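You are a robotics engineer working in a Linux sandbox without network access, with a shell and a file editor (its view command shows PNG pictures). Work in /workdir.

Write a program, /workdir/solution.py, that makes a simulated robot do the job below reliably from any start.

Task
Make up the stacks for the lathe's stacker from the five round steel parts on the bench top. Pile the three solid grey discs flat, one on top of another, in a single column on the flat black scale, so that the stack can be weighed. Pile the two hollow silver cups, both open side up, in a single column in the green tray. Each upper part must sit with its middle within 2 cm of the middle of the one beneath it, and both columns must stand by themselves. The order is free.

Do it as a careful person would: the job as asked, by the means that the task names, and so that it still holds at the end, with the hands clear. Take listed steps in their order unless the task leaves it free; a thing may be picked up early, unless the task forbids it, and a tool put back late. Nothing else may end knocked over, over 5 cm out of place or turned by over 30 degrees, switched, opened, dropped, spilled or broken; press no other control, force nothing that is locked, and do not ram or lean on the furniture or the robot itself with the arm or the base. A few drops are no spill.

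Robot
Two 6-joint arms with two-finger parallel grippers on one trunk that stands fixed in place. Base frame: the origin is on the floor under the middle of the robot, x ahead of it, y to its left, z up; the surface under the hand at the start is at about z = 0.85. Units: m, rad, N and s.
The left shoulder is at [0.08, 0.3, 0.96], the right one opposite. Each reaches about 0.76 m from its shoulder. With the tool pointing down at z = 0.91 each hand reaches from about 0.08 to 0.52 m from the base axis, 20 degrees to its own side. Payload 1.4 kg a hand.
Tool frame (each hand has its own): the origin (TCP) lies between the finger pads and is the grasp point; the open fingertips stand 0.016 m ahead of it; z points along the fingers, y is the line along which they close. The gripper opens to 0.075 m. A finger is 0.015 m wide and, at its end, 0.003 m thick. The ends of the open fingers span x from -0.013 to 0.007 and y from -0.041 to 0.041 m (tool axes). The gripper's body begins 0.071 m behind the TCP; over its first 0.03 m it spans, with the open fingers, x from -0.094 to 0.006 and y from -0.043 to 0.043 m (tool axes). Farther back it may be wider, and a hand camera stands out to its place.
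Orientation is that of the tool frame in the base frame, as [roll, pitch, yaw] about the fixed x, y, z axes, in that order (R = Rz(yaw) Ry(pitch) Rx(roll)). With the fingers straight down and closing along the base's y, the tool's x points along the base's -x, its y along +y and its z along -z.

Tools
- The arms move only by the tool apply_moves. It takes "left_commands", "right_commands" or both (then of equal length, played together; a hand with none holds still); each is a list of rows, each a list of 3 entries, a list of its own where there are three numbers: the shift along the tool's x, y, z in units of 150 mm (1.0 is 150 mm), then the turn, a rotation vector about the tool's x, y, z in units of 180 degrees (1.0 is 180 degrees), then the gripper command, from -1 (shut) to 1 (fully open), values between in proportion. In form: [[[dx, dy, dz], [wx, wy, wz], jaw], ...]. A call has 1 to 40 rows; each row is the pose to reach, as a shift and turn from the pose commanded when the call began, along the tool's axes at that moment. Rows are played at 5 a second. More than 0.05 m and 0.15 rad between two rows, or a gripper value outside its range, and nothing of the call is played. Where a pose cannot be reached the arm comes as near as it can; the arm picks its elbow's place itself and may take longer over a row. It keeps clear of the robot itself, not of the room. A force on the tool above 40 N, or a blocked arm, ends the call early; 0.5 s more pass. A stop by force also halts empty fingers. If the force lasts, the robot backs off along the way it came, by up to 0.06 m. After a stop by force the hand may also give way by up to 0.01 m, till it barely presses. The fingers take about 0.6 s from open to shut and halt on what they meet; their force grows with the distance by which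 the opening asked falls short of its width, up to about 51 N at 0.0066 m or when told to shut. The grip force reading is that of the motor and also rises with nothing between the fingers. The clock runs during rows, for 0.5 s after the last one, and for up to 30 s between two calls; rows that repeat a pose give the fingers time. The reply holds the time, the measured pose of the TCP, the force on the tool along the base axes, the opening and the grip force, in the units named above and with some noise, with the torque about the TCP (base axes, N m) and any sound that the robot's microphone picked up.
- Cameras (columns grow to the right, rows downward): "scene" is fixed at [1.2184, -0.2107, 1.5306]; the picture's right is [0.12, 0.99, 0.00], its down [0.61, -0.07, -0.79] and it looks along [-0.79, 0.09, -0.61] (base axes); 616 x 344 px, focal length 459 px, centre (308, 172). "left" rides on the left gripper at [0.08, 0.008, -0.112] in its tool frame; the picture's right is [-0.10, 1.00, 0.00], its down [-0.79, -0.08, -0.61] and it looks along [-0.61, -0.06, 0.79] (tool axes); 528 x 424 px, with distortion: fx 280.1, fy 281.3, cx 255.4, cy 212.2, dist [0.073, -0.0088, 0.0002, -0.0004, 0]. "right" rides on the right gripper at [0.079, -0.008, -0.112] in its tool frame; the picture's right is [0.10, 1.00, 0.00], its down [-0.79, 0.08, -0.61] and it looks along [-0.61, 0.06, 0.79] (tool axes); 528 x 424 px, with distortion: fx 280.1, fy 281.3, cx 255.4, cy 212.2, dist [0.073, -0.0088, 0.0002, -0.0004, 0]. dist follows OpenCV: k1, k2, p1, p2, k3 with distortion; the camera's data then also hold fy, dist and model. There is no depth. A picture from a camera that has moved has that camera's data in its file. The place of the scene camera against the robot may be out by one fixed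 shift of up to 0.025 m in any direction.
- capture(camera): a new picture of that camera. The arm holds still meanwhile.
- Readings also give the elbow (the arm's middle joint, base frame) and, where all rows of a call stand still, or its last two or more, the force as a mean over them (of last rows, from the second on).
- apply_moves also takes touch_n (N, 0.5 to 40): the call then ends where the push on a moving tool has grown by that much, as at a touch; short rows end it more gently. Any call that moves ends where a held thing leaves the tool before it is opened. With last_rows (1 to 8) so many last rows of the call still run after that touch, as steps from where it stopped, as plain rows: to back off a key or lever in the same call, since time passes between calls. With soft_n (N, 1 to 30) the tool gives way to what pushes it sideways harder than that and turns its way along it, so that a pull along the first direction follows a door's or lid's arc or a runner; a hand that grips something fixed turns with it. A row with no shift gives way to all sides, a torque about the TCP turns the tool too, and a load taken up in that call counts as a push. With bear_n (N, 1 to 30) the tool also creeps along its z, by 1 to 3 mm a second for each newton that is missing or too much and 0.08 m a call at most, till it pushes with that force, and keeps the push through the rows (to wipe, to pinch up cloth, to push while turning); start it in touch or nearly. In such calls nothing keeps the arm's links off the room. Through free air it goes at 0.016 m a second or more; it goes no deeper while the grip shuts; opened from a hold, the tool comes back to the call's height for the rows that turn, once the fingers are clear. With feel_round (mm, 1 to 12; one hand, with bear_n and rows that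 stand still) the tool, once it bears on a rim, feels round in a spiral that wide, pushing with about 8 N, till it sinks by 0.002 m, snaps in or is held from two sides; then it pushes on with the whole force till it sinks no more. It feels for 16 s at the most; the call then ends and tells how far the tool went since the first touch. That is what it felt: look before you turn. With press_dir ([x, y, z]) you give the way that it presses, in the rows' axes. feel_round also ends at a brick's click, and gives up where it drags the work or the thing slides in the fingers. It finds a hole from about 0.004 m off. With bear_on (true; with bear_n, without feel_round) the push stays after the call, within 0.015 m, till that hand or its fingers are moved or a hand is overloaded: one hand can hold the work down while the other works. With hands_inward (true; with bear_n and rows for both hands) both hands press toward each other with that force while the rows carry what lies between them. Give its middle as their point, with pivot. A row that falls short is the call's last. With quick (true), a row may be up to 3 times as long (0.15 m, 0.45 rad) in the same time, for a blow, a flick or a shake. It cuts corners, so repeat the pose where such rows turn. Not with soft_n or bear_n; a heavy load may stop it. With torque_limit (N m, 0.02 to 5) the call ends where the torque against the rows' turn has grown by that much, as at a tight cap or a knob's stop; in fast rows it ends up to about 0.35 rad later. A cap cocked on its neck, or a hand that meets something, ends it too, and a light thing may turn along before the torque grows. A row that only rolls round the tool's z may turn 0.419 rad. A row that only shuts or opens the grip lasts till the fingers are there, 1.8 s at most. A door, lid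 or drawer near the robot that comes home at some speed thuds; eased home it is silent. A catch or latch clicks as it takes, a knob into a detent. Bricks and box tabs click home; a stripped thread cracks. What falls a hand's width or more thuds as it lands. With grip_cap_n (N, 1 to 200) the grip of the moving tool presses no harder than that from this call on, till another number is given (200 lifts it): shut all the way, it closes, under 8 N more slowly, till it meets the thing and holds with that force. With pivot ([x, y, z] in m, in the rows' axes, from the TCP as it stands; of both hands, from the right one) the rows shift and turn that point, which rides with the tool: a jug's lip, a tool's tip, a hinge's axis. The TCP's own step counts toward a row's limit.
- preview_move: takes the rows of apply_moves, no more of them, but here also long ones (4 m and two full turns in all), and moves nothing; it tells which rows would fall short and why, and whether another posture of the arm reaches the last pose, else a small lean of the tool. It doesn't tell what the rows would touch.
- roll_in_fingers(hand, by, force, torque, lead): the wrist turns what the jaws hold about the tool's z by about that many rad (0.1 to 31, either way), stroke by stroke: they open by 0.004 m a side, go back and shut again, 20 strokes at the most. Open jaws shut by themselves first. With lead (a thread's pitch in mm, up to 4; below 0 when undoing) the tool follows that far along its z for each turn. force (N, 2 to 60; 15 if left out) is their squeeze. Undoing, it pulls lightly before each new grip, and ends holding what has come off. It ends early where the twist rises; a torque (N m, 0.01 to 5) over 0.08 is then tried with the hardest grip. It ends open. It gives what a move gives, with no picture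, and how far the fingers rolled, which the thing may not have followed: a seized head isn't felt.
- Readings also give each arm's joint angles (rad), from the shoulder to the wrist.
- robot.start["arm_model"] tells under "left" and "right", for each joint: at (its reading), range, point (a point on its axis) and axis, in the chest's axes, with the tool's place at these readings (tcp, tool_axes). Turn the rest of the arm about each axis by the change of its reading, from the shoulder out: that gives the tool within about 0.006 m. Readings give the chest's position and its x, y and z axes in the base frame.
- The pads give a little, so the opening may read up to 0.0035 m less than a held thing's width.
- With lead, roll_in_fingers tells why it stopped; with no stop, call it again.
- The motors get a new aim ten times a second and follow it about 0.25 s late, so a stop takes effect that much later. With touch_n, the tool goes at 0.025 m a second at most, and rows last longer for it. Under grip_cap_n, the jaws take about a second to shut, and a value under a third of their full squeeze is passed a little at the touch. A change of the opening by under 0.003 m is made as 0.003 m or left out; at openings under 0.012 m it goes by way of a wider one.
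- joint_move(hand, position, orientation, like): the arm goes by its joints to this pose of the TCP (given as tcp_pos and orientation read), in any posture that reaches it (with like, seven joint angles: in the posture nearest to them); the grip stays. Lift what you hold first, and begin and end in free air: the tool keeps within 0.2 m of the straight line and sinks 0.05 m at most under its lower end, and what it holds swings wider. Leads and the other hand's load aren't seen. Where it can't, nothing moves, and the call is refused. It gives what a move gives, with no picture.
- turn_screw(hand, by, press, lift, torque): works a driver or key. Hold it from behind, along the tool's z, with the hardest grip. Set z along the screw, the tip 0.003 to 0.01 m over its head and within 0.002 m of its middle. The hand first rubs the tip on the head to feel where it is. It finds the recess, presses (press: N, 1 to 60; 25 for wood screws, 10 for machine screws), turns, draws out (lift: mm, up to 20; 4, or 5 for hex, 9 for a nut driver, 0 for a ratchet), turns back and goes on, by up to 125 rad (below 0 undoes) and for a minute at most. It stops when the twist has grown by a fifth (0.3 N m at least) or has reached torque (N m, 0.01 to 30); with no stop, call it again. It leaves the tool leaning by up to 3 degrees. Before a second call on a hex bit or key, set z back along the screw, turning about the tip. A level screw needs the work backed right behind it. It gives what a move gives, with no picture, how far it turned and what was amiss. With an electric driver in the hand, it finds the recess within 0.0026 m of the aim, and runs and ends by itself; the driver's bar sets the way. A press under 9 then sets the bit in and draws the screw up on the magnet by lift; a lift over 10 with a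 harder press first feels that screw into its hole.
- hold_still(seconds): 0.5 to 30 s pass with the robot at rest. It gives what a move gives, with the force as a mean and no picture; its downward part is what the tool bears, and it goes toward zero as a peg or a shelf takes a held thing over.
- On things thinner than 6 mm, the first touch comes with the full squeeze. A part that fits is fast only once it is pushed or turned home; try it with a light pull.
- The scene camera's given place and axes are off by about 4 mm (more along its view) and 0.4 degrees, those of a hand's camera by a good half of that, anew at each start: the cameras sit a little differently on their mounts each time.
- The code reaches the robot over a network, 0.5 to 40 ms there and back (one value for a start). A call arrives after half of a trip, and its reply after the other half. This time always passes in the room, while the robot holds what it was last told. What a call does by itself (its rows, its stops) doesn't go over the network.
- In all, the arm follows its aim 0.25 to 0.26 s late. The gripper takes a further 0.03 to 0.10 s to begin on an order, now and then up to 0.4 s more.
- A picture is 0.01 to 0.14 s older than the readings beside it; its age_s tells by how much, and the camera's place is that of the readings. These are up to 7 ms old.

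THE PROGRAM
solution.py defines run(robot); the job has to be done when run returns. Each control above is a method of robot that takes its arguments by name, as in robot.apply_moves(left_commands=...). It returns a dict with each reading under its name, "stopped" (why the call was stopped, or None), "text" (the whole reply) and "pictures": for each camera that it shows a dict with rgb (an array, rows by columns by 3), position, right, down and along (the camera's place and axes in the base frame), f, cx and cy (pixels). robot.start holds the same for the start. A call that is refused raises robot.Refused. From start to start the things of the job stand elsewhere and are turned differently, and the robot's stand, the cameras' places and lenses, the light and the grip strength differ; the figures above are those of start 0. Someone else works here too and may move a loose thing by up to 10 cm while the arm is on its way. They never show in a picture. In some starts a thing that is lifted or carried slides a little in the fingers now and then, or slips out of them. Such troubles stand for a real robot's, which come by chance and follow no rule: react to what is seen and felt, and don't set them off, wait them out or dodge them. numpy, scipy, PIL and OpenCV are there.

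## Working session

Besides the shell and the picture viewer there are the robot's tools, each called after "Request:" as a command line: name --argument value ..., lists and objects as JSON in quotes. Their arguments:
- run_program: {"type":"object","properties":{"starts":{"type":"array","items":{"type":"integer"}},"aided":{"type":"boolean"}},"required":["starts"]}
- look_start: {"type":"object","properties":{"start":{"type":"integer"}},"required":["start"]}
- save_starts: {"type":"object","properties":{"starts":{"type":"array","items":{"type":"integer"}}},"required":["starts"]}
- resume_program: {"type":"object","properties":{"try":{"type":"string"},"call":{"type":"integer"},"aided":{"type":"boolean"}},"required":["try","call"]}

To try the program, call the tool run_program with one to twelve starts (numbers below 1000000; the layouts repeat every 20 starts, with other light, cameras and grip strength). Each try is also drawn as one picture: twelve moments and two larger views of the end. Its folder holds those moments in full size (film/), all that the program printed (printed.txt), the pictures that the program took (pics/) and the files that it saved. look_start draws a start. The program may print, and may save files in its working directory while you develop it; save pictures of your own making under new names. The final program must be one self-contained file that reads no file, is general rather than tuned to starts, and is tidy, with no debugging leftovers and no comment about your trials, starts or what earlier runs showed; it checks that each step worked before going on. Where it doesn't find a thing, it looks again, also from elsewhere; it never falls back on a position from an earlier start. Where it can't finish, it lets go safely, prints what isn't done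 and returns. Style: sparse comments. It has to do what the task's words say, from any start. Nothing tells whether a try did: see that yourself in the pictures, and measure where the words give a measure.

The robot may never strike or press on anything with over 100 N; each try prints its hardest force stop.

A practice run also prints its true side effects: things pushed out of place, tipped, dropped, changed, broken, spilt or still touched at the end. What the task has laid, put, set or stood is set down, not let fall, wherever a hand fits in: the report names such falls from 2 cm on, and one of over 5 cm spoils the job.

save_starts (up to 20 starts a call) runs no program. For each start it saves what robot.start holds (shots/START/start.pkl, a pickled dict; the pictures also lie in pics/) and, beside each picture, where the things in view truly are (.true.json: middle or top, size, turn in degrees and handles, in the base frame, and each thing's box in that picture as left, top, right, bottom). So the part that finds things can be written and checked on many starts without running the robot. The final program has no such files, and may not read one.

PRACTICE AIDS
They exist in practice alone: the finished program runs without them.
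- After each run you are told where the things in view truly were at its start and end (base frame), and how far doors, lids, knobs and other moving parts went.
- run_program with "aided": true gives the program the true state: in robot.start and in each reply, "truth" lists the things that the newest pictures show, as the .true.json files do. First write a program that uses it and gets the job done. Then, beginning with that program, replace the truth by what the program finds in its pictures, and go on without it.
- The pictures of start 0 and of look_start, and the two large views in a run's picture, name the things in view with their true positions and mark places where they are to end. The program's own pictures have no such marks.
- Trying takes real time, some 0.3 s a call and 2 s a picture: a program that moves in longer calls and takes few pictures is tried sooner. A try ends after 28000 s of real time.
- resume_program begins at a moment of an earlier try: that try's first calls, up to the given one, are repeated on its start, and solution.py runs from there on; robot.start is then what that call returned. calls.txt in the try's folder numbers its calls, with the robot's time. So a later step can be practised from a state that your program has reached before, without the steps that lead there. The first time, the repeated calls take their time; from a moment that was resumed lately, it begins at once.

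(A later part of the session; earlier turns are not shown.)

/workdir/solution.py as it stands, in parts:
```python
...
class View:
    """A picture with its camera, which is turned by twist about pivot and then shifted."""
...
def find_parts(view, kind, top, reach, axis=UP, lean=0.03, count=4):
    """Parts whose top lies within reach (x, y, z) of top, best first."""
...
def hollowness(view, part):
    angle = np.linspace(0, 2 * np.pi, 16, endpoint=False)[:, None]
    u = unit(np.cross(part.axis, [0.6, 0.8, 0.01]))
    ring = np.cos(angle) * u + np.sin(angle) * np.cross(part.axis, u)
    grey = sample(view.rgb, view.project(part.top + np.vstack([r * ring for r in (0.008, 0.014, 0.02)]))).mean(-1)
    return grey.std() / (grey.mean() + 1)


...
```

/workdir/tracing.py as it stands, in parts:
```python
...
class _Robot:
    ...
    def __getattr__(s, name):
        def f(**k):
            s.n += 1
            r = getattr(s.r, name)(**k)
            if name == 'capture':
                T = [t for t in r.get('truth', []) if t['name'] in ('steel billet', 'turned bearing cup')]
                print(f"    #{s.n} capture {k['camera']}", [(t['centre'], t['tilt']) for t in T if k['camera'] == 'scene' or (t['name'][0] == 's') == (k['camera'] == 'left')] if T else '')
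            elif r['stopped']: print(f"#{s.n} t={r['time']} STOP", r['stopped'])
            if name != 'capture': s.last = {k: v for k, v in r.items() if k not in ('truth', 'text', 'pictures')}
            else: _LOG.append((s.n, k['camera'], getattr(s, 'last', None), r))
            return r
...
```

Request:
run_program --starts '[64,65,66,67,68,69]'

```text
start 64: the program ran to its end; ended at 256 s after 143 calls; force stops 0; side effects: none; picture: runs/034_start64/film.png
truly, at the start (base frame, m): steel billet middle [0.486, 0.425, 0.864], turned -104.0 degrees; parts scale pan top [0.498, 0.22, 0.868], turned -90.0 degrees; steel billet middle [0.596, 0.354, 0.864], turned -97.0 degrees; steel billet middle [0.573, 0.48, 0.864], turned 92.0 degrees; turned bearing cup middle [0.447, -0.018, 0.863], turned 154.0 degrees; pass tray top [0.439, -0.301, 0.854], turned 174.0 degrees; turned bearing cup middle [0.6, -0.038, 0.863], turned -91.0 degrees; pass tray middle [0.439, -0.301, 0.877], turned 174.0 degrees; left bench drawer middle [0.532, -0.324, 0.713], slid to 0.0 (shut 0.0, open 0.38)
truly, at the end (base frame, m): steel billet middle [0.481, 0.219, 0.882], turned -132.0 degrees; steel billet middle [0.479, 0.22, 0.91], turned -126.0 degrees; steel billet middle [0.475, 0.22, 0.938], turned 66.0 degrees; turned bearing cup middle [0.426, -0.332, 0.867], turned -32.0 degrees; pass tray top [0.439, -0.301, 0.854], turned 175.0 degrees; turned bearing cup middle [0.425, -0.335, 0.894], turned 115.0 degrees; pass tray middle [0.439, -0.301, 0.877], turned 175.0 degrees; parts scale tare button middle [0.394, 0.165, 0.869], slid to -0.0 (shut 0.0, open 0.002); parts scale middle [0.48, 0.22, 0.859], turned -90.0 degrees; left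 bench drawer middle [0.532, -0.324, 0.713], slid to 0.0 (shut 0.0, open 0.38)
truly, parts that move: left bench drawer slides from 0 (shut) to 380 (open) mm: 0 at the start, 0 to 0 on the way, 0 at the end; parts scale tare button slides from 0 (shut) to 2 (open) mm: -0 at the start, -0 to -0 on the way, -0 at the end
Both columns stand.

start 65: the program ran to its end; ended at 253 s after 136 calls; force stops 0; side effects: none; picture: runs/034_start65/film.png
truly, at the start (base frame, m): steel billet middle [0.425, 0.2, 0.864], turned -21.0 degrees; parts scale pan top [0.548, 0.02, 0.868], turned -90.0 degrees; steel billet middle [0.714, 0.144, 0.864], turned -130.0 degrees; steel billet middle [0.546, 0.29, 0.864], turned -136.0 degrees; turned bearing cup middle [0.438, -0.125, 0.863], turned 133.0 degrees; pass tray top [0.482, -0.426, 0.854], turned -35.0 degrees; turned bearing cup middle [0.638, -0.241, 0.863], turned 90.0 degrees; pass tray middle [0.482, -0.426, 0.877], turned -35.0 degrees; parts scale middle [0.53, 0.02, 0.859], turned -90.0 degrees; left bench drawer middle [0.582, -0.524, 0.713], slid to 0.0 (shut 0.0, open 0.38)
truly, at the end (base frame, m): steel billet middle [0.531, 0.018, 0.882], turned -36.0 degrees; parts scale pan top [0.548, 0.02, 0.868], turned -90.0 degrees; steel billet middle [0.527, 0.019, 0.91], turned -165.0 degrees; steel billet middle [0.529, 0.017, 0.938], turned -148.0 degrees; turned bearing cup middle [0.485, -0.432, 0.867], turned 91.0 degrees; pass tray top [0.482, -0.426, 0.854], turned -35.0 degrees; turned bearing cup middle [0.484, -0.434, 0.894], turned 66.0 degrees; pass tray middle [0.482, -0.426, 0.877], turned -35.0 degrees; parts scale tare button middle [0.444, -0.035, 0.869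], slid to -0.0 (shut 0.0, open 0.002)
truly, parts that move: left bench drawer slides from 0 (shut) to 380 (open) mm: 0 at the start, 0 to 0 on the way, 0 at the end; parts scale tare button slides from 0 (shut) to 2 (open) mm: -0 at the start, -0 to -0 on the way, -0 at the end
Both columns stand.

start 66: the program ran to its end; ended at 258 s after 138 calls; force stops 0; side effects: none; picture: runs/034_start66/film.png
truly, at the start (base frame, m): steel billet middle [0.417, 0.238, 0.864], turned -171.0 degrees; parts scale pan top [0.548, 0.07, 0.868], turned -90.0 degrees; steel billet middle [0.641, 0.309, 0.864], turned -149.0 degrees; steel billet middle [0.497, 0.341, 0.864], turned 98.0 degrees; turned bearing cup middle [0.434, -0.128, 0.863], turned -27.0 degrees; pass tray top [0.602, -0.376, 0.854], turned 139.0 degrees; turned bearing cup middle [0.604, -0.089, 0.863], turned 60.0 degrees; pass tray middle [0.602, -0.376, 0.877], turned 139.0 degrees; left bench drawer middle [0.582, -0.474, 0.713], slid to 0.0 (shut 0.0, open 0.38); parts scale tare button middle [0.444, 0.015, 0.869], slid to -0.0 (shut 0.0, open 0.002); parts scale middle [0.53, 0.07, 0.859], turned -90.0 degrees
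truly, at the end (base frame, m): steel billet middle [0.53, 0.07, 0.882], turned 173.0 degrees; parts scale pan top [0.548, 0.07, 0.868], turned -90.0 degrees; steel billet middle [0.529, 0.07, 0.91], turned 66.0 degrees; steel billet middle [0.526, 0.07, 0.938], turned -177.0 degrees; turned bearing cup middle [0.603, -0.382, 0.867], turned -60.0 degrees; pass tray top [0.602, -0.376, 0.854], turned 139.0 degrees; turned bearing cup middle [0.604, -0.383, 0.894], turned 30.0 degrees; parts scale tare button middle [0.444, 0.015, 0.869], slid to -0.0 (shut 0.0, open 0.002); pass tray middle [0.602, -0.376, 0.877], turned 139.0 degrees; parts scale middle [0.53, 0.07, 0.859], turned -90.0 degrees
truly, parts that move: left bench drawer slides from 0 (shut) to 380 (open) mm: 0 at the start, 0 to 0 on the way, 0 at the end; parts scale tare button slides from 0 (shut) to 2 (open) mm: -0 at the start, -0 to -0 on the way, -0 at the end
Both columns stand.

start 67: the program ran to its end; ended at 322 s after 169 calls; force stops 0; side effects: none; picture: runs/034_start67/film.png
truly, at the start (base frame, m): steel billet middle [0.477, 0.169, 0.864], turned 89.0 degrees; parts scale pan top [0.548, 0.02, 0.868], turned -90.0 degrees; steel billet middle [0.662, 0.159, 0.864], turned 76.0 degrees; steel billet middle [0.611, 0.281, 0.864], turned -68.0 degrees; turned bearing cup middle [0.511, -0.136, 0.863], turned 37.0 degrees; pass tray top [0.489, -0.518, 0.854], turned 173.0 degrees; turned bearing cup middle [0.693, -0.206, 0.863], turned 95.0 degrees; pass tray middle [0.489, -0.518, 0.877], turned 173.0 degrees; parts scale middle [0.53, 0.02, 0.859], turned -90.0 degrees; left bench drawer middle [0.582, -0.524, 0.713], slid to 0.0 (shut 0.0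, open 0.38)
truly, at the end (base frame, m): steel billet middle [0.53, 0.018, 0.882], turned 76.0 degrees; parts scale pan top [0.548, 0.02, 0.868], turned -90.0 degrees; steel billet middle [0.525, 0.021, 0.91], turned -98.0 degrees; steel billet middle [0.519, 0.023, 0.938], turned 57.0 degrees; turned bearing cup middle [0.47, -0.519, 0.867], turned -1.0 degrees; pass tray top [0.489, -0.518, 0.854], turned 173.0 degrees; turned bearing cup middle [0.474, -0.523, 0.894], turned -11.0 degrees; pass tray middle [0.489, -0.518, 0.877], turned 173.0 degrees; parts scale tare button middle [0.444, -0.035, 0.869], slid to -0.0 (shut 0.0, open 0.002)
truly, parts that move: left bench drawer slides from 0 (shut) to 380 (open) mm: 0 at the start, 0 to 0 on the way, 0 at the end; parts scale tare button slides from 0 (shut) to 2 (open) mm: -0 at the start, -0 to -0 on the way, -0 at the end
Trying again: the scale is not where it stood
Both columns stand.

start 68: the program ran to its end; ended at 312 s after 171 calls; force stops 0; side effects: none; picture: runs/034_start68/film.png
truly, at the start (base frame, m): steel billet middle [0.497, 0.172, 0.864], turned -73.0 degrees; parts scale pan top [0.548, 0.02, 0.868], turned -90.0 degrees; steel billet middle [0.599, 0.181, 0.864], turned -43.0 degrees; steel billet middle [0.46, 0.282, 0.864], turned -40.0 degrees; turned bearing cup middle [0.478, -0.259, 0.863], turned 140.0 degrees; pass tray top [0.627, -0.476, 0.854], turned 30.0 degrees; turned bearing cup middle [0.587, -0.149, 0.863], turned 133.0 degrees; parts scale tare button middle [0.444, -0.035, 0.869], slid to -0.0 (shut 0.0, open 0.002); pass tray middle [0.627, -0.476, 0.877], turned 30.0 degrees; parts scale middle [0.53, 0.02, 0.859],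 turned -90.0 degrees; left bench drawer middle [0.582, -0.524, 0.713], slid to 0.0 (shut 0.0, open 0.38)
truly, at the end (base frame, m): steel billet middle [0.53, 0.016, 0.882], turned -68.0 degrees; parts scale pan top [0.548, 0.02, 0.868], turned -90.0 degrees; steel billet middle [0.529, 0.017, 0.91], turned -86.0 degrees; steel billet middle [0.524, 0.018, 0.938], turned -61.0 degrees; turned bearing cup middle [0.609, -0.47, 0.867], turned 95.0 degrees; pass tray top [0.627, -0.476, 0.854], turned 30.0 degrees; turned bearing cup middle [0.607, -0.473, 0.894], turned 98.0 degrees; parts scale tare button middle [0.444, -0.035, 0.869], slid to -0.0 (shut 0.0, open 0.002)
truly, parts that move: parts scale tare button slides from 0 (shut) to 2 (open) mm: -0 at the start, -0 to -0 on the way, -0 at the end; left bench drawer slides from 0 (shut) to 380 (open) mm: 0 at the start, 0 to 0 on the way, 0 at the end
Trying again: stopped in row 9 (right hand): the held thing left the tool; the commanded pose is now the measured one
Trying again: stopped in row 9 (left hand): the held thing left the tool; the commanded pose is now the measured one
Both columns stand.

start 69: the program ran to its end; ended at 1727 s after 823 calls; force stops 1, the hardest at 40 N; side effects: pass tray was pushed out of place; picture: runs/034_start69/film.png
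truly, at the start (base frame, m): steel billet middle [0.415, 0.273, 0.864], turned 142.0 degrees; parts scale pan top [0.548, 0.12, 0.868], turned -90.0 degrees; steel billet middle [0.548, 0.273, 0.864], turned 42.0 degrees; steel billet middle [0.506, 0.39, 0.864], turned 106.0 degrees; turned bearing cup middle [0.473, -0.126, 0.863], turned 180.0 degrees; pass tray top [0.596, -0.407, 0.854], turned 32.0 degrees; turned bearing cup middle [0.627, -0.052, 0.863], turned 53.0 degrees; pass tray middle [0.596, -0.407, 0.877], turned 32.0 degrees; left bench drawer middle [0.582, -0.424, 0.713], slid to 0.0 (shut 0.0, open 0.38); parts scale middle [0.53, 0.12, 0.859], turned -90.0 degrees
truly, at the end (base frame, m): steel billet middle [0.53, 0.118, 0.882], turned 127.0 degrees; parts scale pan top [0.548, 0.12, 0.868], turned -90.0 degrees; steel billet middle [0.523, 0.12, 0.91], turned 72.0 degrees; steel billet middle [0.518, 0.121, 0.938], turned 26.0 degrees; turned bearing cup middle [0.656, -0.05, 0.863], turned -22.0 degrees; pass tray top [0.462, -0.557, 0.854], turned -11.0 degrees; turned bearing cup middle [0.556, -0.142, 0.863], turned 71.0 degrees; pass tray middle [0.462, -0.557, 0.877], turned -11.0 degrees; parts scale tare button middle [0.444, 0.065, 0.869], slid to -0.0 (shut 0.0, open 0.002); parts scale middle [0.53, 0.12, 0.859], turned -90.0 degrees
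truly, parts that move: left bench drawer slides from 0 (shut) to 380 (open) mm: 0 at the start, 0 to 0 on the way, 0 at the end; parts scale tare button slides from 0 (shut) to 2 (open) mm: -0 at the start, -0 to -0 on the way, -0 at the end
Trying again: the cup is not where it was
Trying again: the cup column is not where it stood
Trying again: the tray is not where it stood
Trying again: the fingers do not get round the cup
Trying again: the cup does not come to rest at the right height
Trying again: the cup does not come to rest at the right height
Trying again: the cup does not come to rest at the right height
Trying again: the hand does not get over the cup
Trying again: the hand does not get over the cup
Trying again: the fingers do not get round the cup
Trying again: the fingers do not get round the cup
Trying again: the tray is not where it stood
Trying again: the tray is not where it stood
Trying again: the tray is not where it stood
Trying again: the tray is not where it stood
Trying again: the hand does not get over the cup
Trying again: the tray is not where it stood
Trying again: the tray is not where it stood
Trying again: the tray is not where it stood
Trying again: the tray is not where it stood
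Trying again: stopped in row 8 (right hand): the held thing left the tool; the commanded pose is now the measured one
Trying again: the tray is not where it stood
Trying again: the tray is not where it stood
Trying again: the tray is not where it stood
Trying again: stopped in row 7 (right hand): the held thing left the tool; the commanded pose is now the measured one
Trying again: the tray is not where it stood
Trying again: the tray is not where it stood
Trying again: the tray is not where it stood
Trying again: the tray is not where it stood
Not done: 2 cup(s) not stacked on the tray
```

View /workdir/runs/034_start69/film.png

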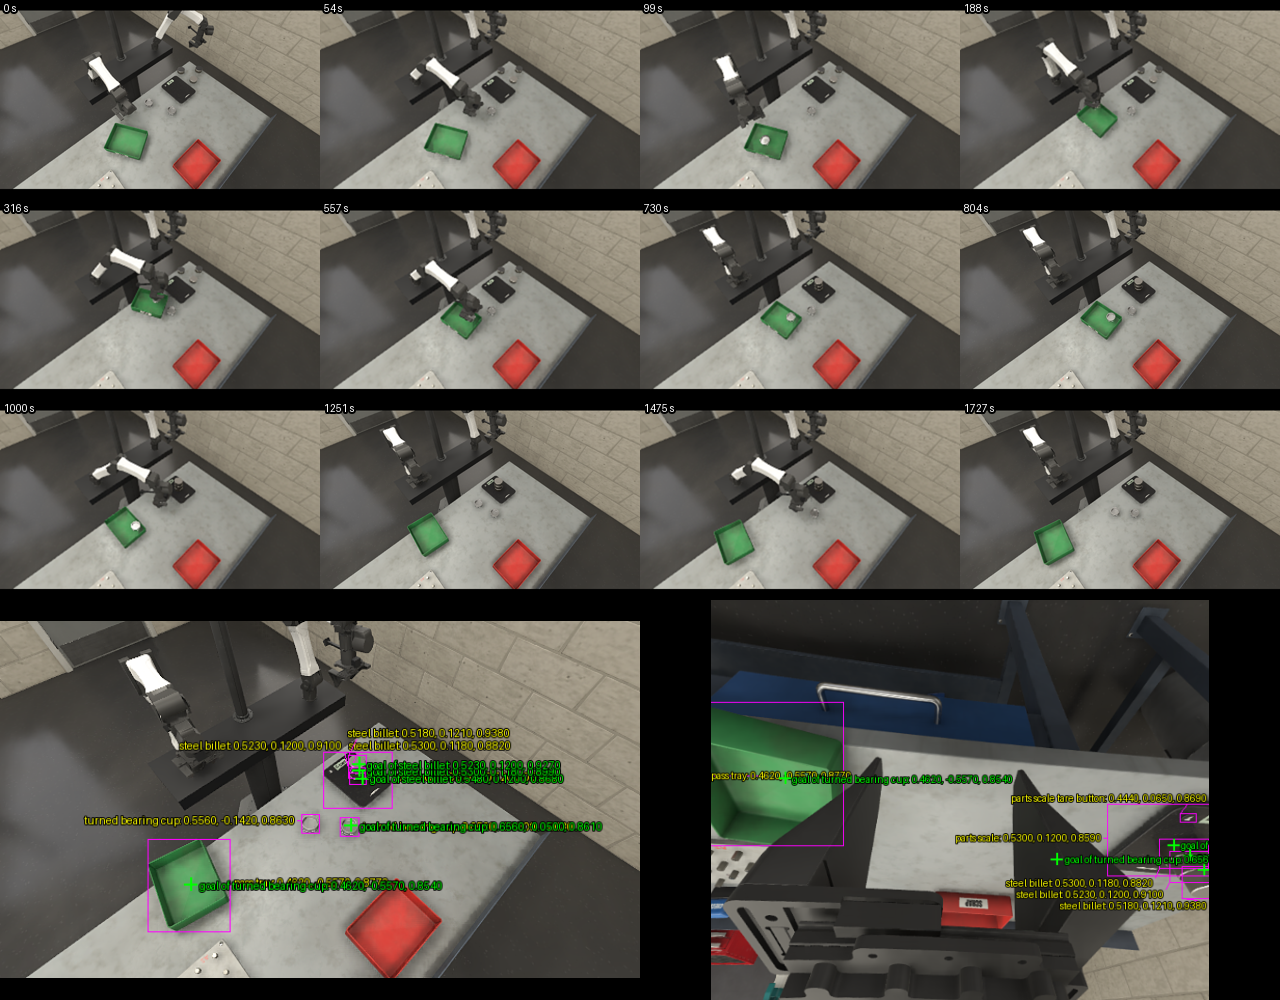

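```bash
cd /workdir && ls runs/034_start69 && ls runs/034_start69/pics | head -120 | tr '\n' ' ' && head -130 runs/034_start69/calls.txt | cut -c1-200; cat sheet.py
```

```text
calls.txt
film
film.png
pics
printed.txt
solution.py
000_left.json 000_left.png 000_right.json 000_right.png 000_scene.json 000_scene.png 011_scene.json 011_scene.png 013_right.json 013_right.png 016_right.json 016_right.png 019_right.json 019_right.png 023_scene.json 023_scene.png 025_right.json 025_right.png 028_right.json 028_right.png 030_right.json 030_right.png 037_right.json 037_right.png 049_right.json 049_right.png 055_scene.json 055_scene.png 058_right.json 058_right.png 060_right.json 060_right.png 063_right.json 063_right.png 068_right.json 068_right.png 072_right.json 072_right.png 074_right.json 074_right.png 076_right.json 076_right.png 082_right.json 082_right.png 098_right.json 098_right.png 101_right.json 101_right.png 103_right.json 103_right.png 105_right.json 105_right.png 108_right.json 108_right.png 114_right.json 114_right.png 116_right.json 116_right.png 125_right.json 125_right.png 127_right.json 127_right.png 130_right.json 130_right.png 133_right.json 133_right.png 135_right.json 135_right.png 137_right.json 137_right.png 139_right.json 139_right.png 141_right.json 141_right.png 143_right.json 143_right.png 149_scene.json 149_scene.png 151_right.json 151_right.png 153_right.json 153_right.png 155_right.json 155_right.png 161_right.json 161_right.png 163_right.json 163_right.png 180_right.json 180_right.png 182_right.json 182_right.png 184_right.json 184_right.png 187_right.json 187_right.png 191_right.json 191_right.png 193_right.json 193_right.png 199_right.json 199_right.png 220_right.json 220_right.png 223_right.json 223_right.png 225_right.json 225_right.png 228_right.json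 228_right.png 231_right.json 231_right.png 233_right.json 233_right.png 238_right.json 238_right.png 240_right.json 240_right.png 262_right.json 262_right.png 1 3.2 s apply_moves
2 4.5 s apply_moves
3 8.0 s apply_moves
4 8.8 s joint_move
5 11.9 s apply_moves
6 13.2 s apply_moves
7 16.8 s apply_moves
8 17.5 s joint_move
9 17.5 s capture
10 21.8 s apply_moves
11 21.8 s capture
12 27.3 s apply_moves
13 27.3 s capture
14 30.2 s apply_moves
15 32.1 s apply_moves
16 32.1 s capture
17 36.7 s apply_moves
18 37.5 s joint_move
19 37.5 s capture
20 42.1 s apply_moves
21 42.2 s capture
22 47.4 s apply_moves
23 47.4 s capture
24 49.9 s apply_moves
25 49.9 s capture
26 52.0 s apply_moves
27 53.7 s apply_moves
28 56.3 s apply_moves
29 60.2 s apply_moves
30 60.2 s capture
31 62.7 s apply_moves
32 63.8 s apply_moves
33 64.9 s apply_moves
34 66.5 s apply_moves
35 68.2 s apply_moves
36 69.5 s apply_moves
37 70.8 s apply_moves
38 72.8 s apply_moves
39 74.7 s apply_moves
40 74.7 s capture
41 77.8 s apply_moves
42 82.5 s apply_moves
43 83.3 s joint_move
44 83.3 s capture
45 89.2 s apply_moves
46 89.2 s capture
47 93.0 s apply_moves
48 93.0 s capture
49 99.5 s apply_moves
50 99.5 s capture
51 104.8 s apply_moves
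52 105.9 s apply_moves
53 107.0 s apply_moves
54 107.0 s capture
55 109.6 s apply_moves
56 110.7 s apply_moves
57 110.7 s capture
58 112.5 s apply_moves
59 112.5 s capture
60 114.9 s apply_moves
61 114.9 s capture
62 117.0 s apply_moves
63 118.8 s apply_moves
64 120.5 s apply_moves
65 121.6 s apply_moves
66 121.6 s capture
67 130.7 s apply_moves
68 132.9 s apply_moves
69 134.2 s apply_moves
70 135.5 s apply_moves
71 138.0 s apply_moves
72 139.8 s apply_moves
73 141.1 s apply_moves
74 142.4 s apply_moves
75 143.5 s apply_moves
76 145.4 s apply_moves
77 148.6 s apply_moves
78 152.9 s apply_moves
79 152.9 s capture
80 157.2 s apply_moves
81 157.2 s capture
82 162.2 s apply_moves
83 162.3 s capture
84 163.8 s apply_moves
85 163.8 s capture
86 166.3 s apply_moves
87 166.3 s capture
88 168.8 s apply_moves
89 170.6 s apply_moves
90 172.3 s apply_moves
91 176.6 s apply_moves
92 176.6 s capture
93 178.9 s apply_moves
94 178.9 s capture
95 185.8 s apply_moves
96 187.9 s apply_moves
97 189.2 s apply_moves
98 192.0 s apply_moves
99 193.7 s apply_moves
100 197.9 s apply_moves
101 197.9 s capture
102 203.3 s apply_moves
103 203.3 s capture
104 210.0 s apply_moves
105 210.0 s capture
106 245.0 s apply_moves
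107 245.0 s capture
108 250.4 s apply_moves
109 250.4 s capture
110 252.9 s apply_moves
111 252.9 s capture
112 254.4 s apply_moves
113 254.4 s capture
114 255.9 s apply_moves
115 255.9 s capture
116 257.4 s apply_moves
117 257.4 s capture
118 260.3 s apply_moves
119 261.6 s apply_moves
120 265.0 s apply_moves
121 265.8 s joint_move
122 265.8 s capture
123 268.8 s apply_moves
124 268.8 s capture
125 275.1 s apply_moves
126 275.1 s capture
127 277.6 s apply_moves
128 277.6 s capture
129 279.7 s apply_moves
130 281.4 s apply_moves
import pickle,sys,cv2,numpy as np
def sheet(run,a,b,out,cols=4,rot=True,k=1.0):
    L=pickle.load(open(f'runs/{run}/log.pkl','rb')); ims=[]
    for tag,h,c,r in L:
        for n,p in r.get('pictures',{}).items():
            if n=='scene': continue
            im=np.ascontiguousarray(p['rgb'][::-1,::-1,::-1] if rot else p['rgb'][:,:,::-1]); im=im[90:]; im=im.copy(); cv2.putText(im,f'{len(ims)} {tag}',(5,20),0,.6,(0,0,255),2); ims.append(cv2.resize(im,None,fx=k,fy=k))
    ims=ims[a:b]
    while len(ims)%cols: ims.append(ims[0]*0)
    cv2.imwrite(out,np.vstack([np.hstack(ims[i:i+cols]) for i in range(0,len(ims),cols)]))
if __name__=='__main__': sheet(sys.argv[1],int(sys.argv[2]),int(sys.argv[3]),'v/t.png',k=.9)
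```

```bash
cd /workdir && cat > sh2.py <<'EOF'
import sys,glob,cv2,numpy as np,json,os
run,a,b=sys.argv[1],int(sys.argv[2]),int(sys.argv[3])
k=float(sys.argv[4]) if len(sys.argv)>4 else .75
fs=sorted(glob.glob(f'runs/{run}/pics/*.png'),key=lambda f:int(os.path.basename(f).split('_')[0]))
fs=[f for f in fs if a<=int(os.path.basename(f).split('_')[0])<=b]
ims=[]
for f in fs:
    im=cv2.imread(f); j=json.load(open(f[:-3]+'json'))
    if 'scene' not in f: im=np.ascontiguousarray(im[::-1,::-1])[60:]
    im=cv2.resize(im,(528,364))
    cv2.putText(im,os.path.basename(f)[:-4],(5,20),0,.7,(0,0,255),2)
    print(os.path.basename(f),np.round(j['position'],3),np.round(j['along'],2))
    ims.append(cv2.resize(im,None,fx=k,fy=k))
while len(ims)%4: ims.append(ims[0]*0)
cv2.imwrite('v/t.png',np.vstack([np.hstack(ims[i:i+4]) for i in range(0,len(ims),4)]))
EOF
python sh2.py 034_start69 11 116; cat runs/034_start69/pics/013_right.json; ls runs/034_start69/film
```

```text
011_scene.png [ 0.953 -0.472  1.813] [-0.39  0.36 -0.85]
013_right.png [ 0.31  -0.218  1.087] [ 0.71  0.33 -0.62]
016_right.png [ 0.364 -0.186  0.979] [ 0.8   0.43 -0.42]
019_right.png [ 0.305 -0.213  1.083] [ 0.7   0.39 -0.6 ]
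023_scene.png [ 0.953 -0.472  1.813] [-0.39  0.36 -0.85]
025_right.png [ 0.371 -0.225  1.084] [ 0.74  0.3  -0.6 ]
028_right.png [ 0.432 -0.214  0.975] [ 0.85  0.34 -0.4 ]
030_right.png [ 0.436 -0.203  0.936] [ 0.86  0.32 -0.4 ]
037_right.png [ 0.47  -0.395  1.015] [ 0.91 -0.11 -0.4 ]
049_right.png [ 0.462 -0.401  0.991] [ 0.91 -0.11 -0.4 ]
055_scene.png [ 0.953 -0.472  1.813] [-0.39  0.36 -0.85]
058_right.png [0.302 0.063 1.034] [ 0.46  0.86 -0.21]
060_right.png [ 0.332 -0.007  1.056] [ 0.56  0.76 -0.34]
063_right.png [ 0.386 -0.384  1.101] [ 0.87 -0.12 -0.47]
068_right.png [ 0.423 -0.406  1.025] [ 0.91 -0.08 -0.4 ]
072_right.png [ 0.448 -0.404  0.99 ] [ 0.92 -0.12 -0.38]
074_right.png [ 0.457 -0.4    0.977] [ 0.92 -0.13 -0.36]
076_right.png [ 0.457 -0.397  0.938] [ 0.93 -0.14 -0.35]
082_right.png [ 0.456 -0.4    0.985] [ 0.93 -0.14 -0.35]
098_right.png [ 0.396 -0.384  1.054] [ 0.78 -0.1  -0.62]
101_right.png [ 0.255 -0.33   1.058] [ 0.79 -0.01 -0.61]
103_right.png [ 0.335 -0.304  0.984] [ 0.85 -0.23 -0.48]
105_right.png [ 0.33  -0.301  0.99 ] [ 0.85 -0.24 -0.47]
108_right.png [ 0.332 -0.302  0.95 ] [ 0.85 -0.24 -0.47]
114_right.png [ 0.468 -0.4    0.998] [ 0.87 -0.13 -0.47]
116_right.png [ 0.453 -0.379  0.991] [ 0.89 -0.08 -0.45]
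{"position": [0.31, -0.2175, 1.0874], "right": [-0.4304, 0.9024, -0.0181], "down": [0.5575, 0.2815, 0.7811], "along": [0.7099, 0.326, -0.6243], "f": 280.1, "cx": 255.4, "cy": 212.2, "fy": 281.3, "dist": [0.073, -0.0088, 0.0002, -0.0004, 0], "model": "radial", "age_s": 0.038}00_0s.png
01_54s.png
02_99s.png
03_188s.png
04_316s.png
05_557s.png
06_730s.png
07_804s.png
08_1000s.png
09_1251s.png
10_1475s.png
11_1727s.png
```

View /workdir/v/t.png

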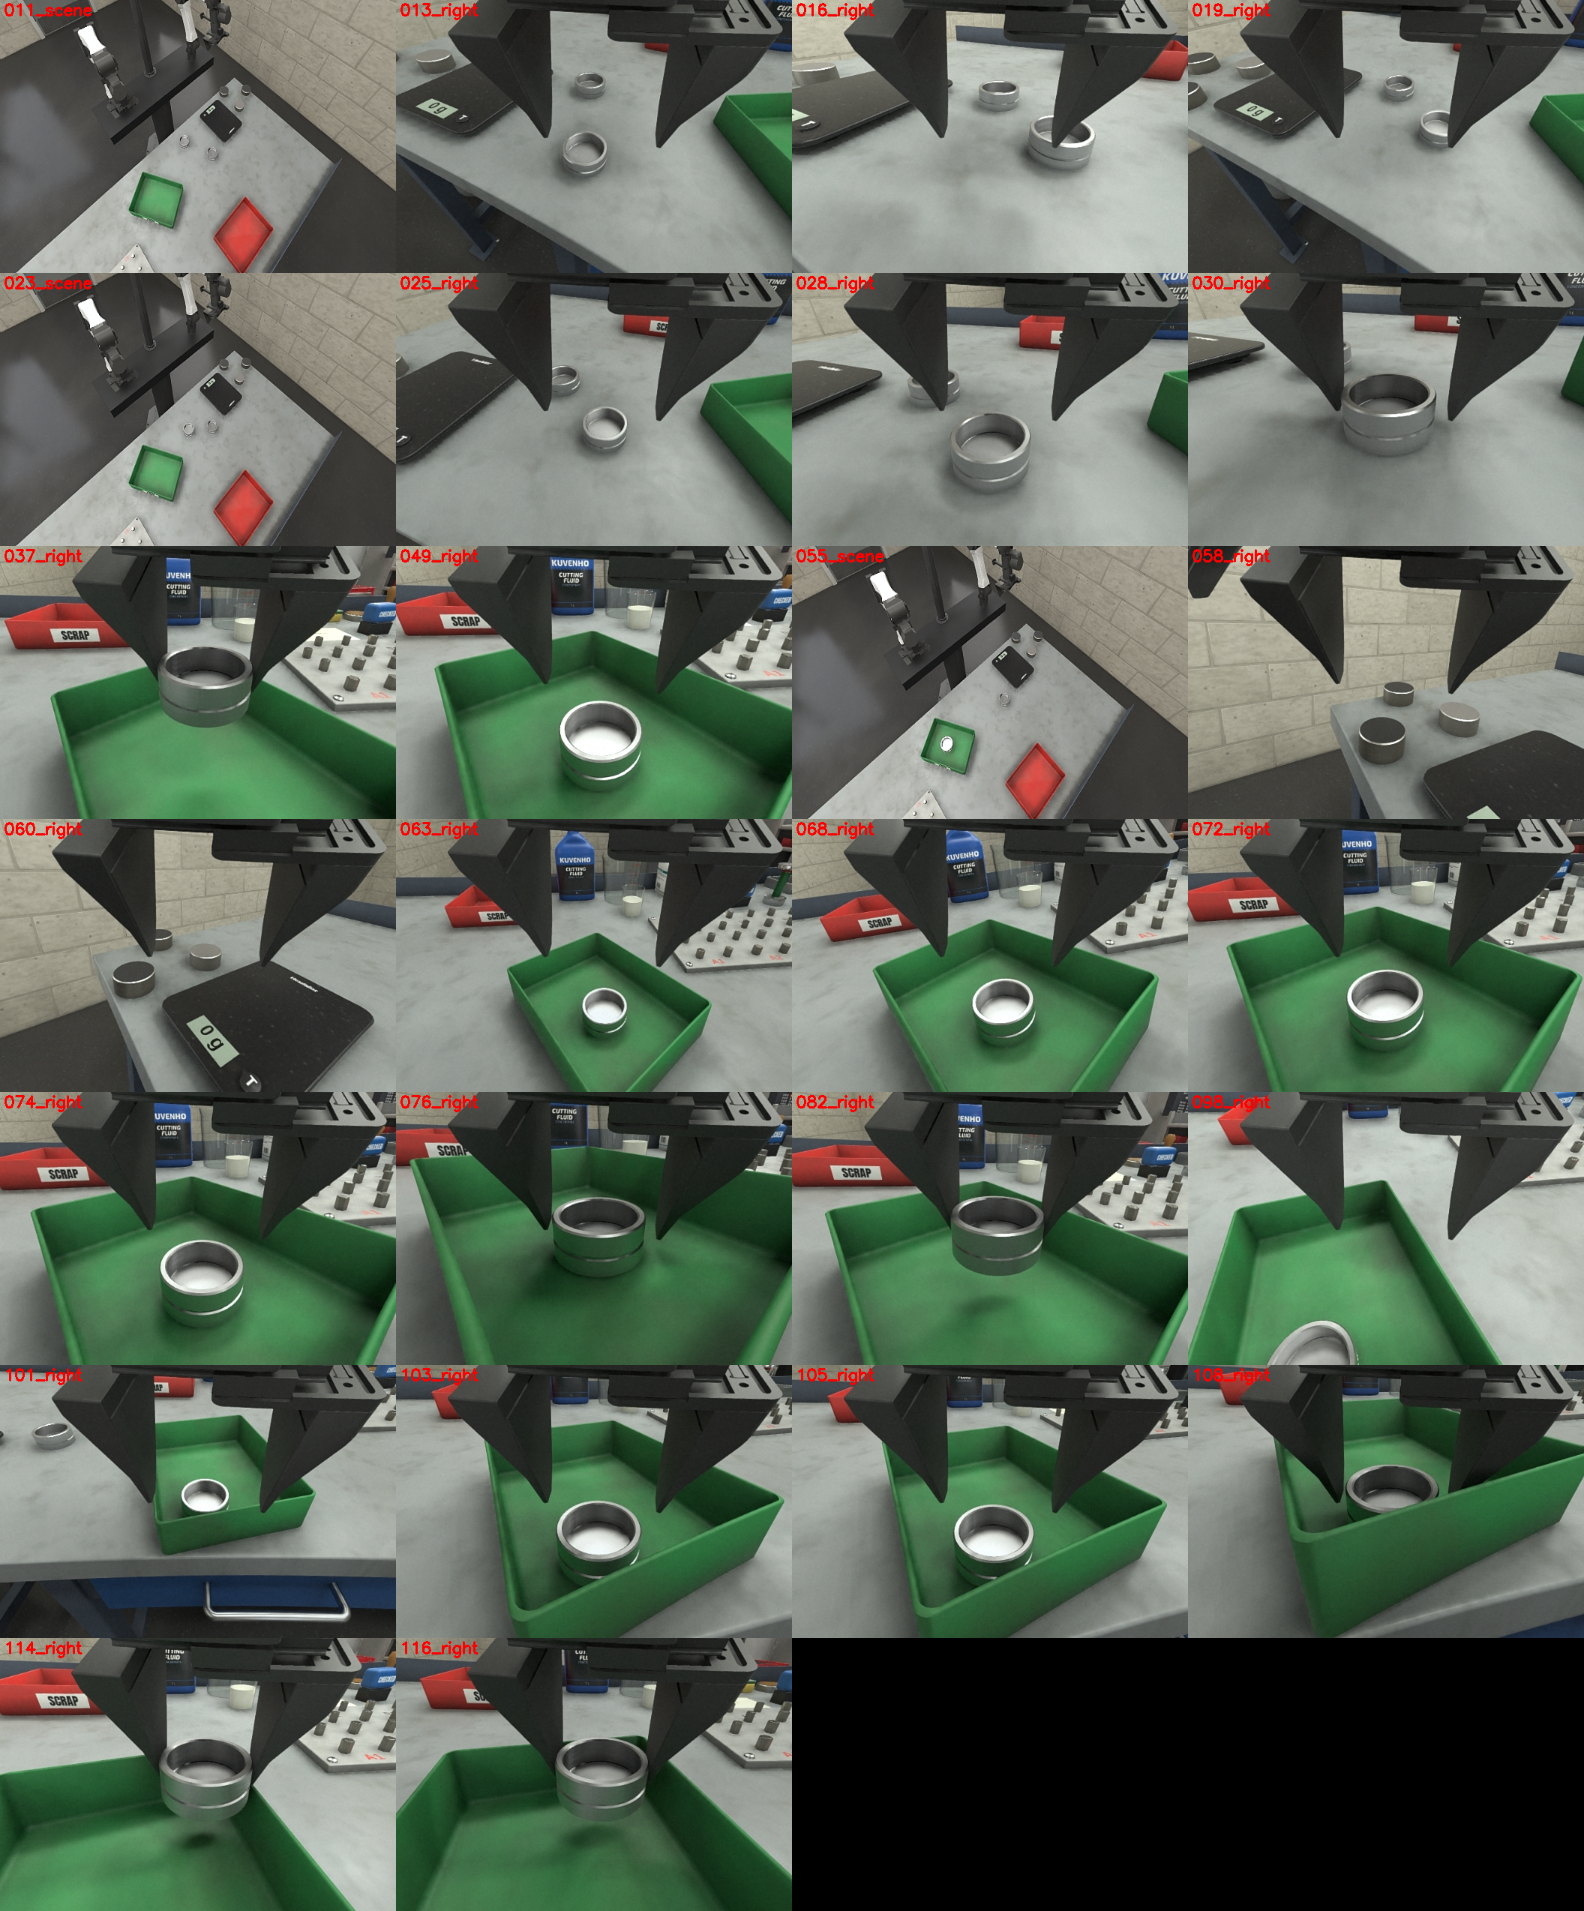

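```bash
cd /workdir && cat tracing.py; cat build.py; cat > /tmp/m69.py <<'EOF'
import sys,json,cv2,numpy as np,pickle
sys.path.insert(0,'/workdir')
import importlib.util
spec=importlib.util.spec_from_file_location('S','/workdir/runs/034_start69/solution.py'); S=importlib.util.module_from_spec(spec); sys.modules['S']=S; spec.loader.exec_module(S)
def pic(n):
    f=f'/workdir/runs/034_start69/pics/{n}'
    j=json.load(open(f+'.json')); j['rgb']=cv2.imread(f+'.png')[:,:,::-1].copy(); return j
for n in ('011_scene','023_scene','055_scene'):
    v=S.View(pic(n))
    print(n)
    for p in S.find_parts(v,'disc',np.array([.56,0,.878]),(0.24,0.58,0.002),lean=0.01,count=16):
        print('  ',p.top.round(3),round(p.score,2),round(S.hollowness(v,p),3))
im=cv2.imread('/workdir/runs/034_start69/pics/055_scene.png'); cv2.imwrite('/workdir/v/t.png',cv2.resize(im[80:330,150:480],None,fx=3,fy=3,interpolation=cv2.INTER_CUBIC))
EOF
python /tmp/m69.py; python build.py dev; sed -i 's/            s.n += 1/            s.n += 1\n            if s.n > 82: raise RuntimeError("cut")/' solution.py
```

```text
import pickle, traceback, time
_LOG = []
def _wrap(cls, name, fmt):
    f = getattr(cls, name)
    def g(self, *a, **k):
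        r = f(self, *a, **k)
        t = fmt(self, r, *a, **k)
        if t: print(t)
        return r
    setattr(cls, name, g)
_r = lambda v, n=3: np.round(v, n).tolist()
_P = lambda p: p and f"{p.kind} {_r(p.top)} tilt {np.degrees(np.arccos(min(1, p.axis[2]))):.0f} s{p.score:.2f}"
_wrap(Arm, 'move', lambda s, r, p, R, *a, **k: f"     mv {s.name[0]} {_r(p)} err {_r((s.p-p)*1000, 0)} rot {np.degrees(np.linalg.norm(turn_of(R.T@s.R))):.0f} load {s.load} q2 {s.q[2]:.2f}")
_sp = spot
def spot(v, p, *a):
    r = _sp(v, p, *a); print(f"   spot {_P(r)} d {r and _r((r.top-p.top)*1000, 0)}"); return r
_ff = find_fallen
def find_fallen(*a):
    r = _ff(*a); print("  fallen", [_P(p) for _, p in r]); return r
_wrap(Job, 'loose_near', lambda s, r, arm, k, p, *a: f"  near {_r(p)} {a}: {_P(r)}")
_wrap(Job, 'survey', lambda s, r: f" survey {[(p.kind, _r(p.top[:2], 2), round(p.score, 2)) for p in s.loose]} {[(b.kind, _r(b.foot[:2]), round(b.score, 2)) for b in s.boxes.values()]}")
_wrap(Job, 'plan', lambda s, r, arm, p: f"  plan tilt {np.degrees(np.arctan2(-r[2,0], -r[2,2])):.0f} rel {np.degrees(np.arctan2(-p.axis@r[:,0], -p.axis@r[:,2])):.0f} swing {np.degrees(np.arctan2(-r[0,1], r[1,1])-arm.bearing(p.top)):.0f} clear {s.clearance(grip_point(p), r):.3f} twist {_r(np.degrees(turn_of(arm.twist)),1)} dz {arm.offset[2]:.3f} fr {_r(arm.friction/FRICTION,1)}")
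_wrap(Job, 'measure_base', lambda s, r, *a: f"   base {_r(r)} shift {_r(s.shift)}")
_wrap(Job, 'measure_grip', lambda s, r, *a: f"   grip {_r(s.held.top*1000, 0)} lean {np.degrees(r.lean):.0f}")
_wrap(Job, 'stack', lambda s, r, arm, p: f"STACKED {_P(s.columns[p.kind][-1])}")
_wrap(Job, 'carry', lambda s, r, arm, b, t: f"  carried to {_r(b)} tilt {np.degrees(t):.0f} swing {np.degrees(np.arctan2(-r[0,1], r[1,1])-arm.bearing(b)):.0f} lean {np.degrees(s.held.moved(0, r).lean):.0f}")
_fb = find_box
def find_box(view, kind, *a, **k):
    b = _fb(view, kind, *a, **k)
    if np.any(view.dist): print('   box', kind, b and (_r(b.foot), round(b.score, 2)))
    return b
_run = run
class _Robot:
    def __init__(s, robot): s.r = robot; s.start = robot.start; s.Refused = robot.Refused; s.n = 0
    def __getattr__(s, name):
        def f(**k):
            s.n += 1
            r = getattr(s.r, name)(**k)
            if name == 'capture':
                T = [t for t in r.get('truth', []) if t['name'] in ('steel billet', 'turned bearing cup')]
                print(f"    #{s.n} capture {k['camera']}", [(t['centre'], t['tilt']) for t in T if k['camera'] == 'scene' or (t['name'][0] == 's') == (k['camera'] == 'left')] if T else '')
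            elif r['stopped']: print(f"#{s.n} t={r['time']} STOP", r['stopped'])
            if name != 'capture': s.last = {k: v for k, v in r.items() if k not in ('truth', 'text', 'pictures')}
            else: _LOG.append((s.n, k['camera'], getattr(s, 'last', None), r))
            return r
        return f
def run(robot):
    import io, contextlib
    out = io.StringIO()
    try:
        with contextlib.redirect_stdout(out): _run(_Robot(robot))
    except Exception: out.write(traceback.format_exc())
    open('trace.txt', 'w').write(out.getvalue())
    pickle.dump((robot.start, _LOG), open('log.pkl', 'wb'))
    print('\n'.join(l[:150] for l in out.getvalue().split('\n') if l[:1] not in ' S' or 'Error' in l))
import re,sys
src=[open(f).read() for f in('arm.py','vis.py','job.py')]
body=[re.sub(r'^(from|import) .*\n','',s,flags=re.M).strip('\n') for s in src]
head='''"""Stacks the two cups in the green tray and the three discs on the scale."""
from contextlib import suppress
from dataclasses import dataclass, replace

import cv2
import numpy as np
from scipy.spatial.transform import Rotation

'''
out=head+'\n\n\n'.join(body)+'\n'
if len(sys.argv)>1: out+=open('tracing.py').read()
open('solution.py','w').write(out)
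011_scene
   [ 0.481 -0.146  0.878] 0.54 0.176
   [0.424 0.245 0.878] 0.52 0.042
   [0.515 0.361 0.878] 0.5 0.038
   [0.555 0.245 0.878] 0.45 0.014
   [ 0.635 -0.071  0.878] 0.35 0.104
   [ 0.7   -0.429  0.878] 0.31 0.115
   [0.462 0.036 0.878] 0.3 0.691
   [0.619 0.144 0.878] 0.28 0.029
   [ 0.377 -0.286  0.878] 0.27 0.051
   [ 0.549 -0.518  0.878] 0.27 0.248
   [ 0.378 -0.107  0.878] 0.26 0.025
   [ 0.636 -0.324  0.878] 0.26 0.19
   [ 0.378 -0.223  0.878] 0.25 0.065
   [ 0.661 -0.548  0.878] 0.24 0.022
   [ 0.376 -0.172  0.878] 0.24 0.07
   [0.62  0.036 0.878] 0.23 0.029
023_scene
   [0.424 0.245 0.878] 0.51 0.043
   [0.515 0.361 0.878] 0.49 0.037
   [0.555 0.245 0.878] 0.46 0.015
   [ 0.557 -0.179  0.878] 0.42 0.139
   [ 0.635 -0.071  0.878] 0.35 0.104
   [ 0.7   -0.43   0.878] 0.31 0.116
   [0.462 0.036 0.878] 0.29 0.693
   [0.619 0.144 0.878] 0.28 0.029
   [ 0.377 -0.287  0.878] 0.28 0.049
   [ 0.378 -0.107  0.878] 0.27 0.026
   [ 0.549 -0.518  0.878] 0.27 0.242
   [ 0.378 -0.223  0.878] 0.26 0.066
   [ 0.636 -0.324  0.878] 0.25 0.189
   [ 0.661 -0.549  0.878] 0.25 0.022
   [ 0.376 -0.172  0.878] 0.24 0.069
   [0.619 0.036 0.878] 0.23 0.032
055_scene
   [ 0.585 -0.426  0.878] 0.82 0.199
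   [0.424 0.245 0.878] 0.51 0.045
   [0.515 0.361 0.878] 0.5 0.037
   [0.555 0.245 0.878] 0.47 0.014
   [ 0.635 -0.071  0.878] 0.35 0.104
   [ 0.7   -0.429  0.878] 0.31 0.113
   [0.462 0.036 0.878] 0.3 0.701
   [0.619 0.144 0.878] 0.28 0.032
   [ 0.377 -0.287  0.878] 0.28 0.054
   [ 0.378 -0.107  0.878] 0.27 0.027
   [ 0.378 -0.223  0.878] 0.26 0.066
   [ 0.548 -0.519  0.878] 0.26 0.252
   [ 0.636 -0.324  0.878] 0.24 0.189
   [ 0.66  -0.548  0.878] 0.24 0.023
   [ 0.376 -0.172  0.878] 0.23 0.069
   [0.62  0.036 0.878] 0.23 0.031
```

View /workdir/v/t.png

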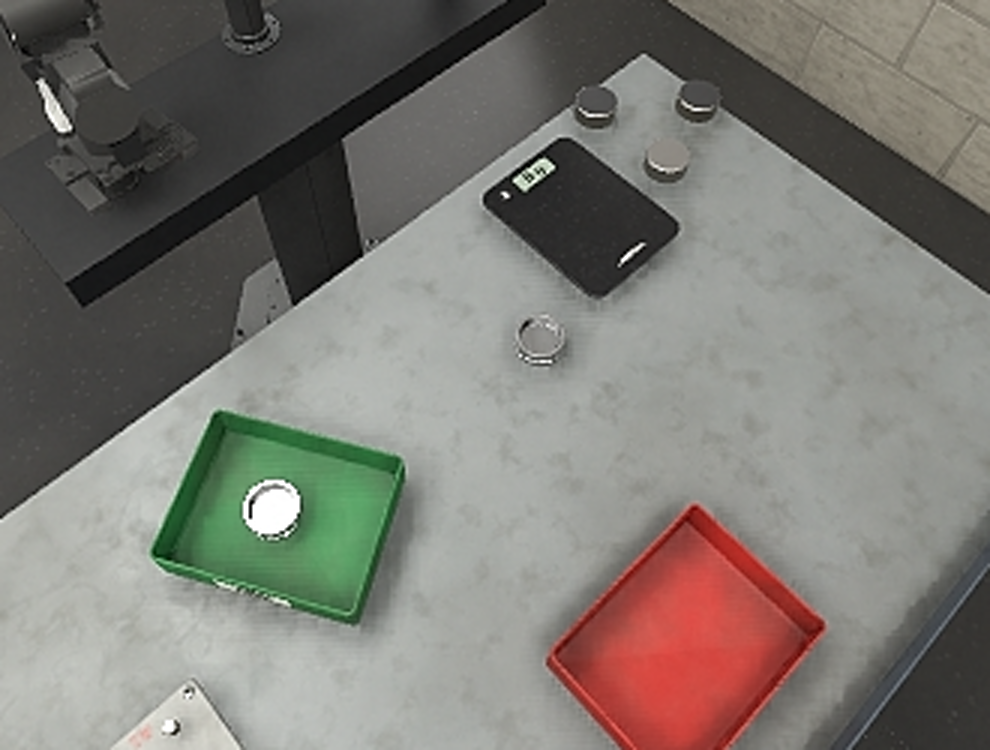

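Request:
run_program --starts '[69]' --aided true

```text
start 69: the program ran to its end; ended at 158 s after 82 calls; force stops 0; side effects: none; picture: runs/035_start69/film.png
truly, at the start (base frame, m): steel billet middle [0.415, 0.273, 0.864], turned 142.0 degrees; parts scale pan top [0.548, 0.12, 0.868], turned -90.0 degrees; steel billet middle [0.548, 0.273, 0.864], turned 42.0 degrees; steel billet middle [0.506, 0.39, 0.864], turned 106.0 degrees; turned bearing cup middle [0.473, -0.126, 0.863], turned 180.0 degrees; pass tray top [0.596, -0.407, 0.854], turned 32.0 degrees; turned bearing cup middle [0.627, -0.052, 0.863], turned 53.0 degrees; pass tray middle [0.596, -0.407, 0.877], turned 32.0 degrees; left bench drawer middle [0.582, -0.424, 0.713], slid to 0.0 (shut 0.0, open 0.38); parts scale middle [0.53, 0.12, 0.859], turned -90.0 degrees
truly, at the end (base frame, m): steel billet middle [0.529, 0.118, 0.882], turned 127.0 degrees; parts scale pan top [0.548, 0.12, 0.868], turned -90.0 degrees; steel billet middle [0.548, 0.273, 0.864], turned 42.0 degrees; steel billet middle [0.506, 0.39, 0.864], turned 106.0 degrees; turned bearing cup middle [0.592, -0.412, 0.867], turned 146.0 degrees; pass tray top [0.596, -0.407, 0.854], turned 32.0 degrees; turned bearing cup middle [0.591, -0.415, 0.894], turned 16.0 degrees; parts scale middle [0.53, 0.12, 0.859], turned -90.0 degrees; parts scale tare button middle [0.444, 0.065, 0.869], slid to -0.0 (shut 0.0, open 0.002); pass tray middle [0.596, -0.407, 0.877], turned 32.0 degrees
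truly, parts that move: left bench drawer slides from 0 (shut) to 380 (open) mm: 0 at the start, 0 to 0 on the way, 0 at the end; parts scale tare button slides from 0 (shut) to 2 (open) mm: -0 at the start, -0 to -0 on the way, -0 at the end
Traceback (most recent call last):
RuntimeError: cut
```

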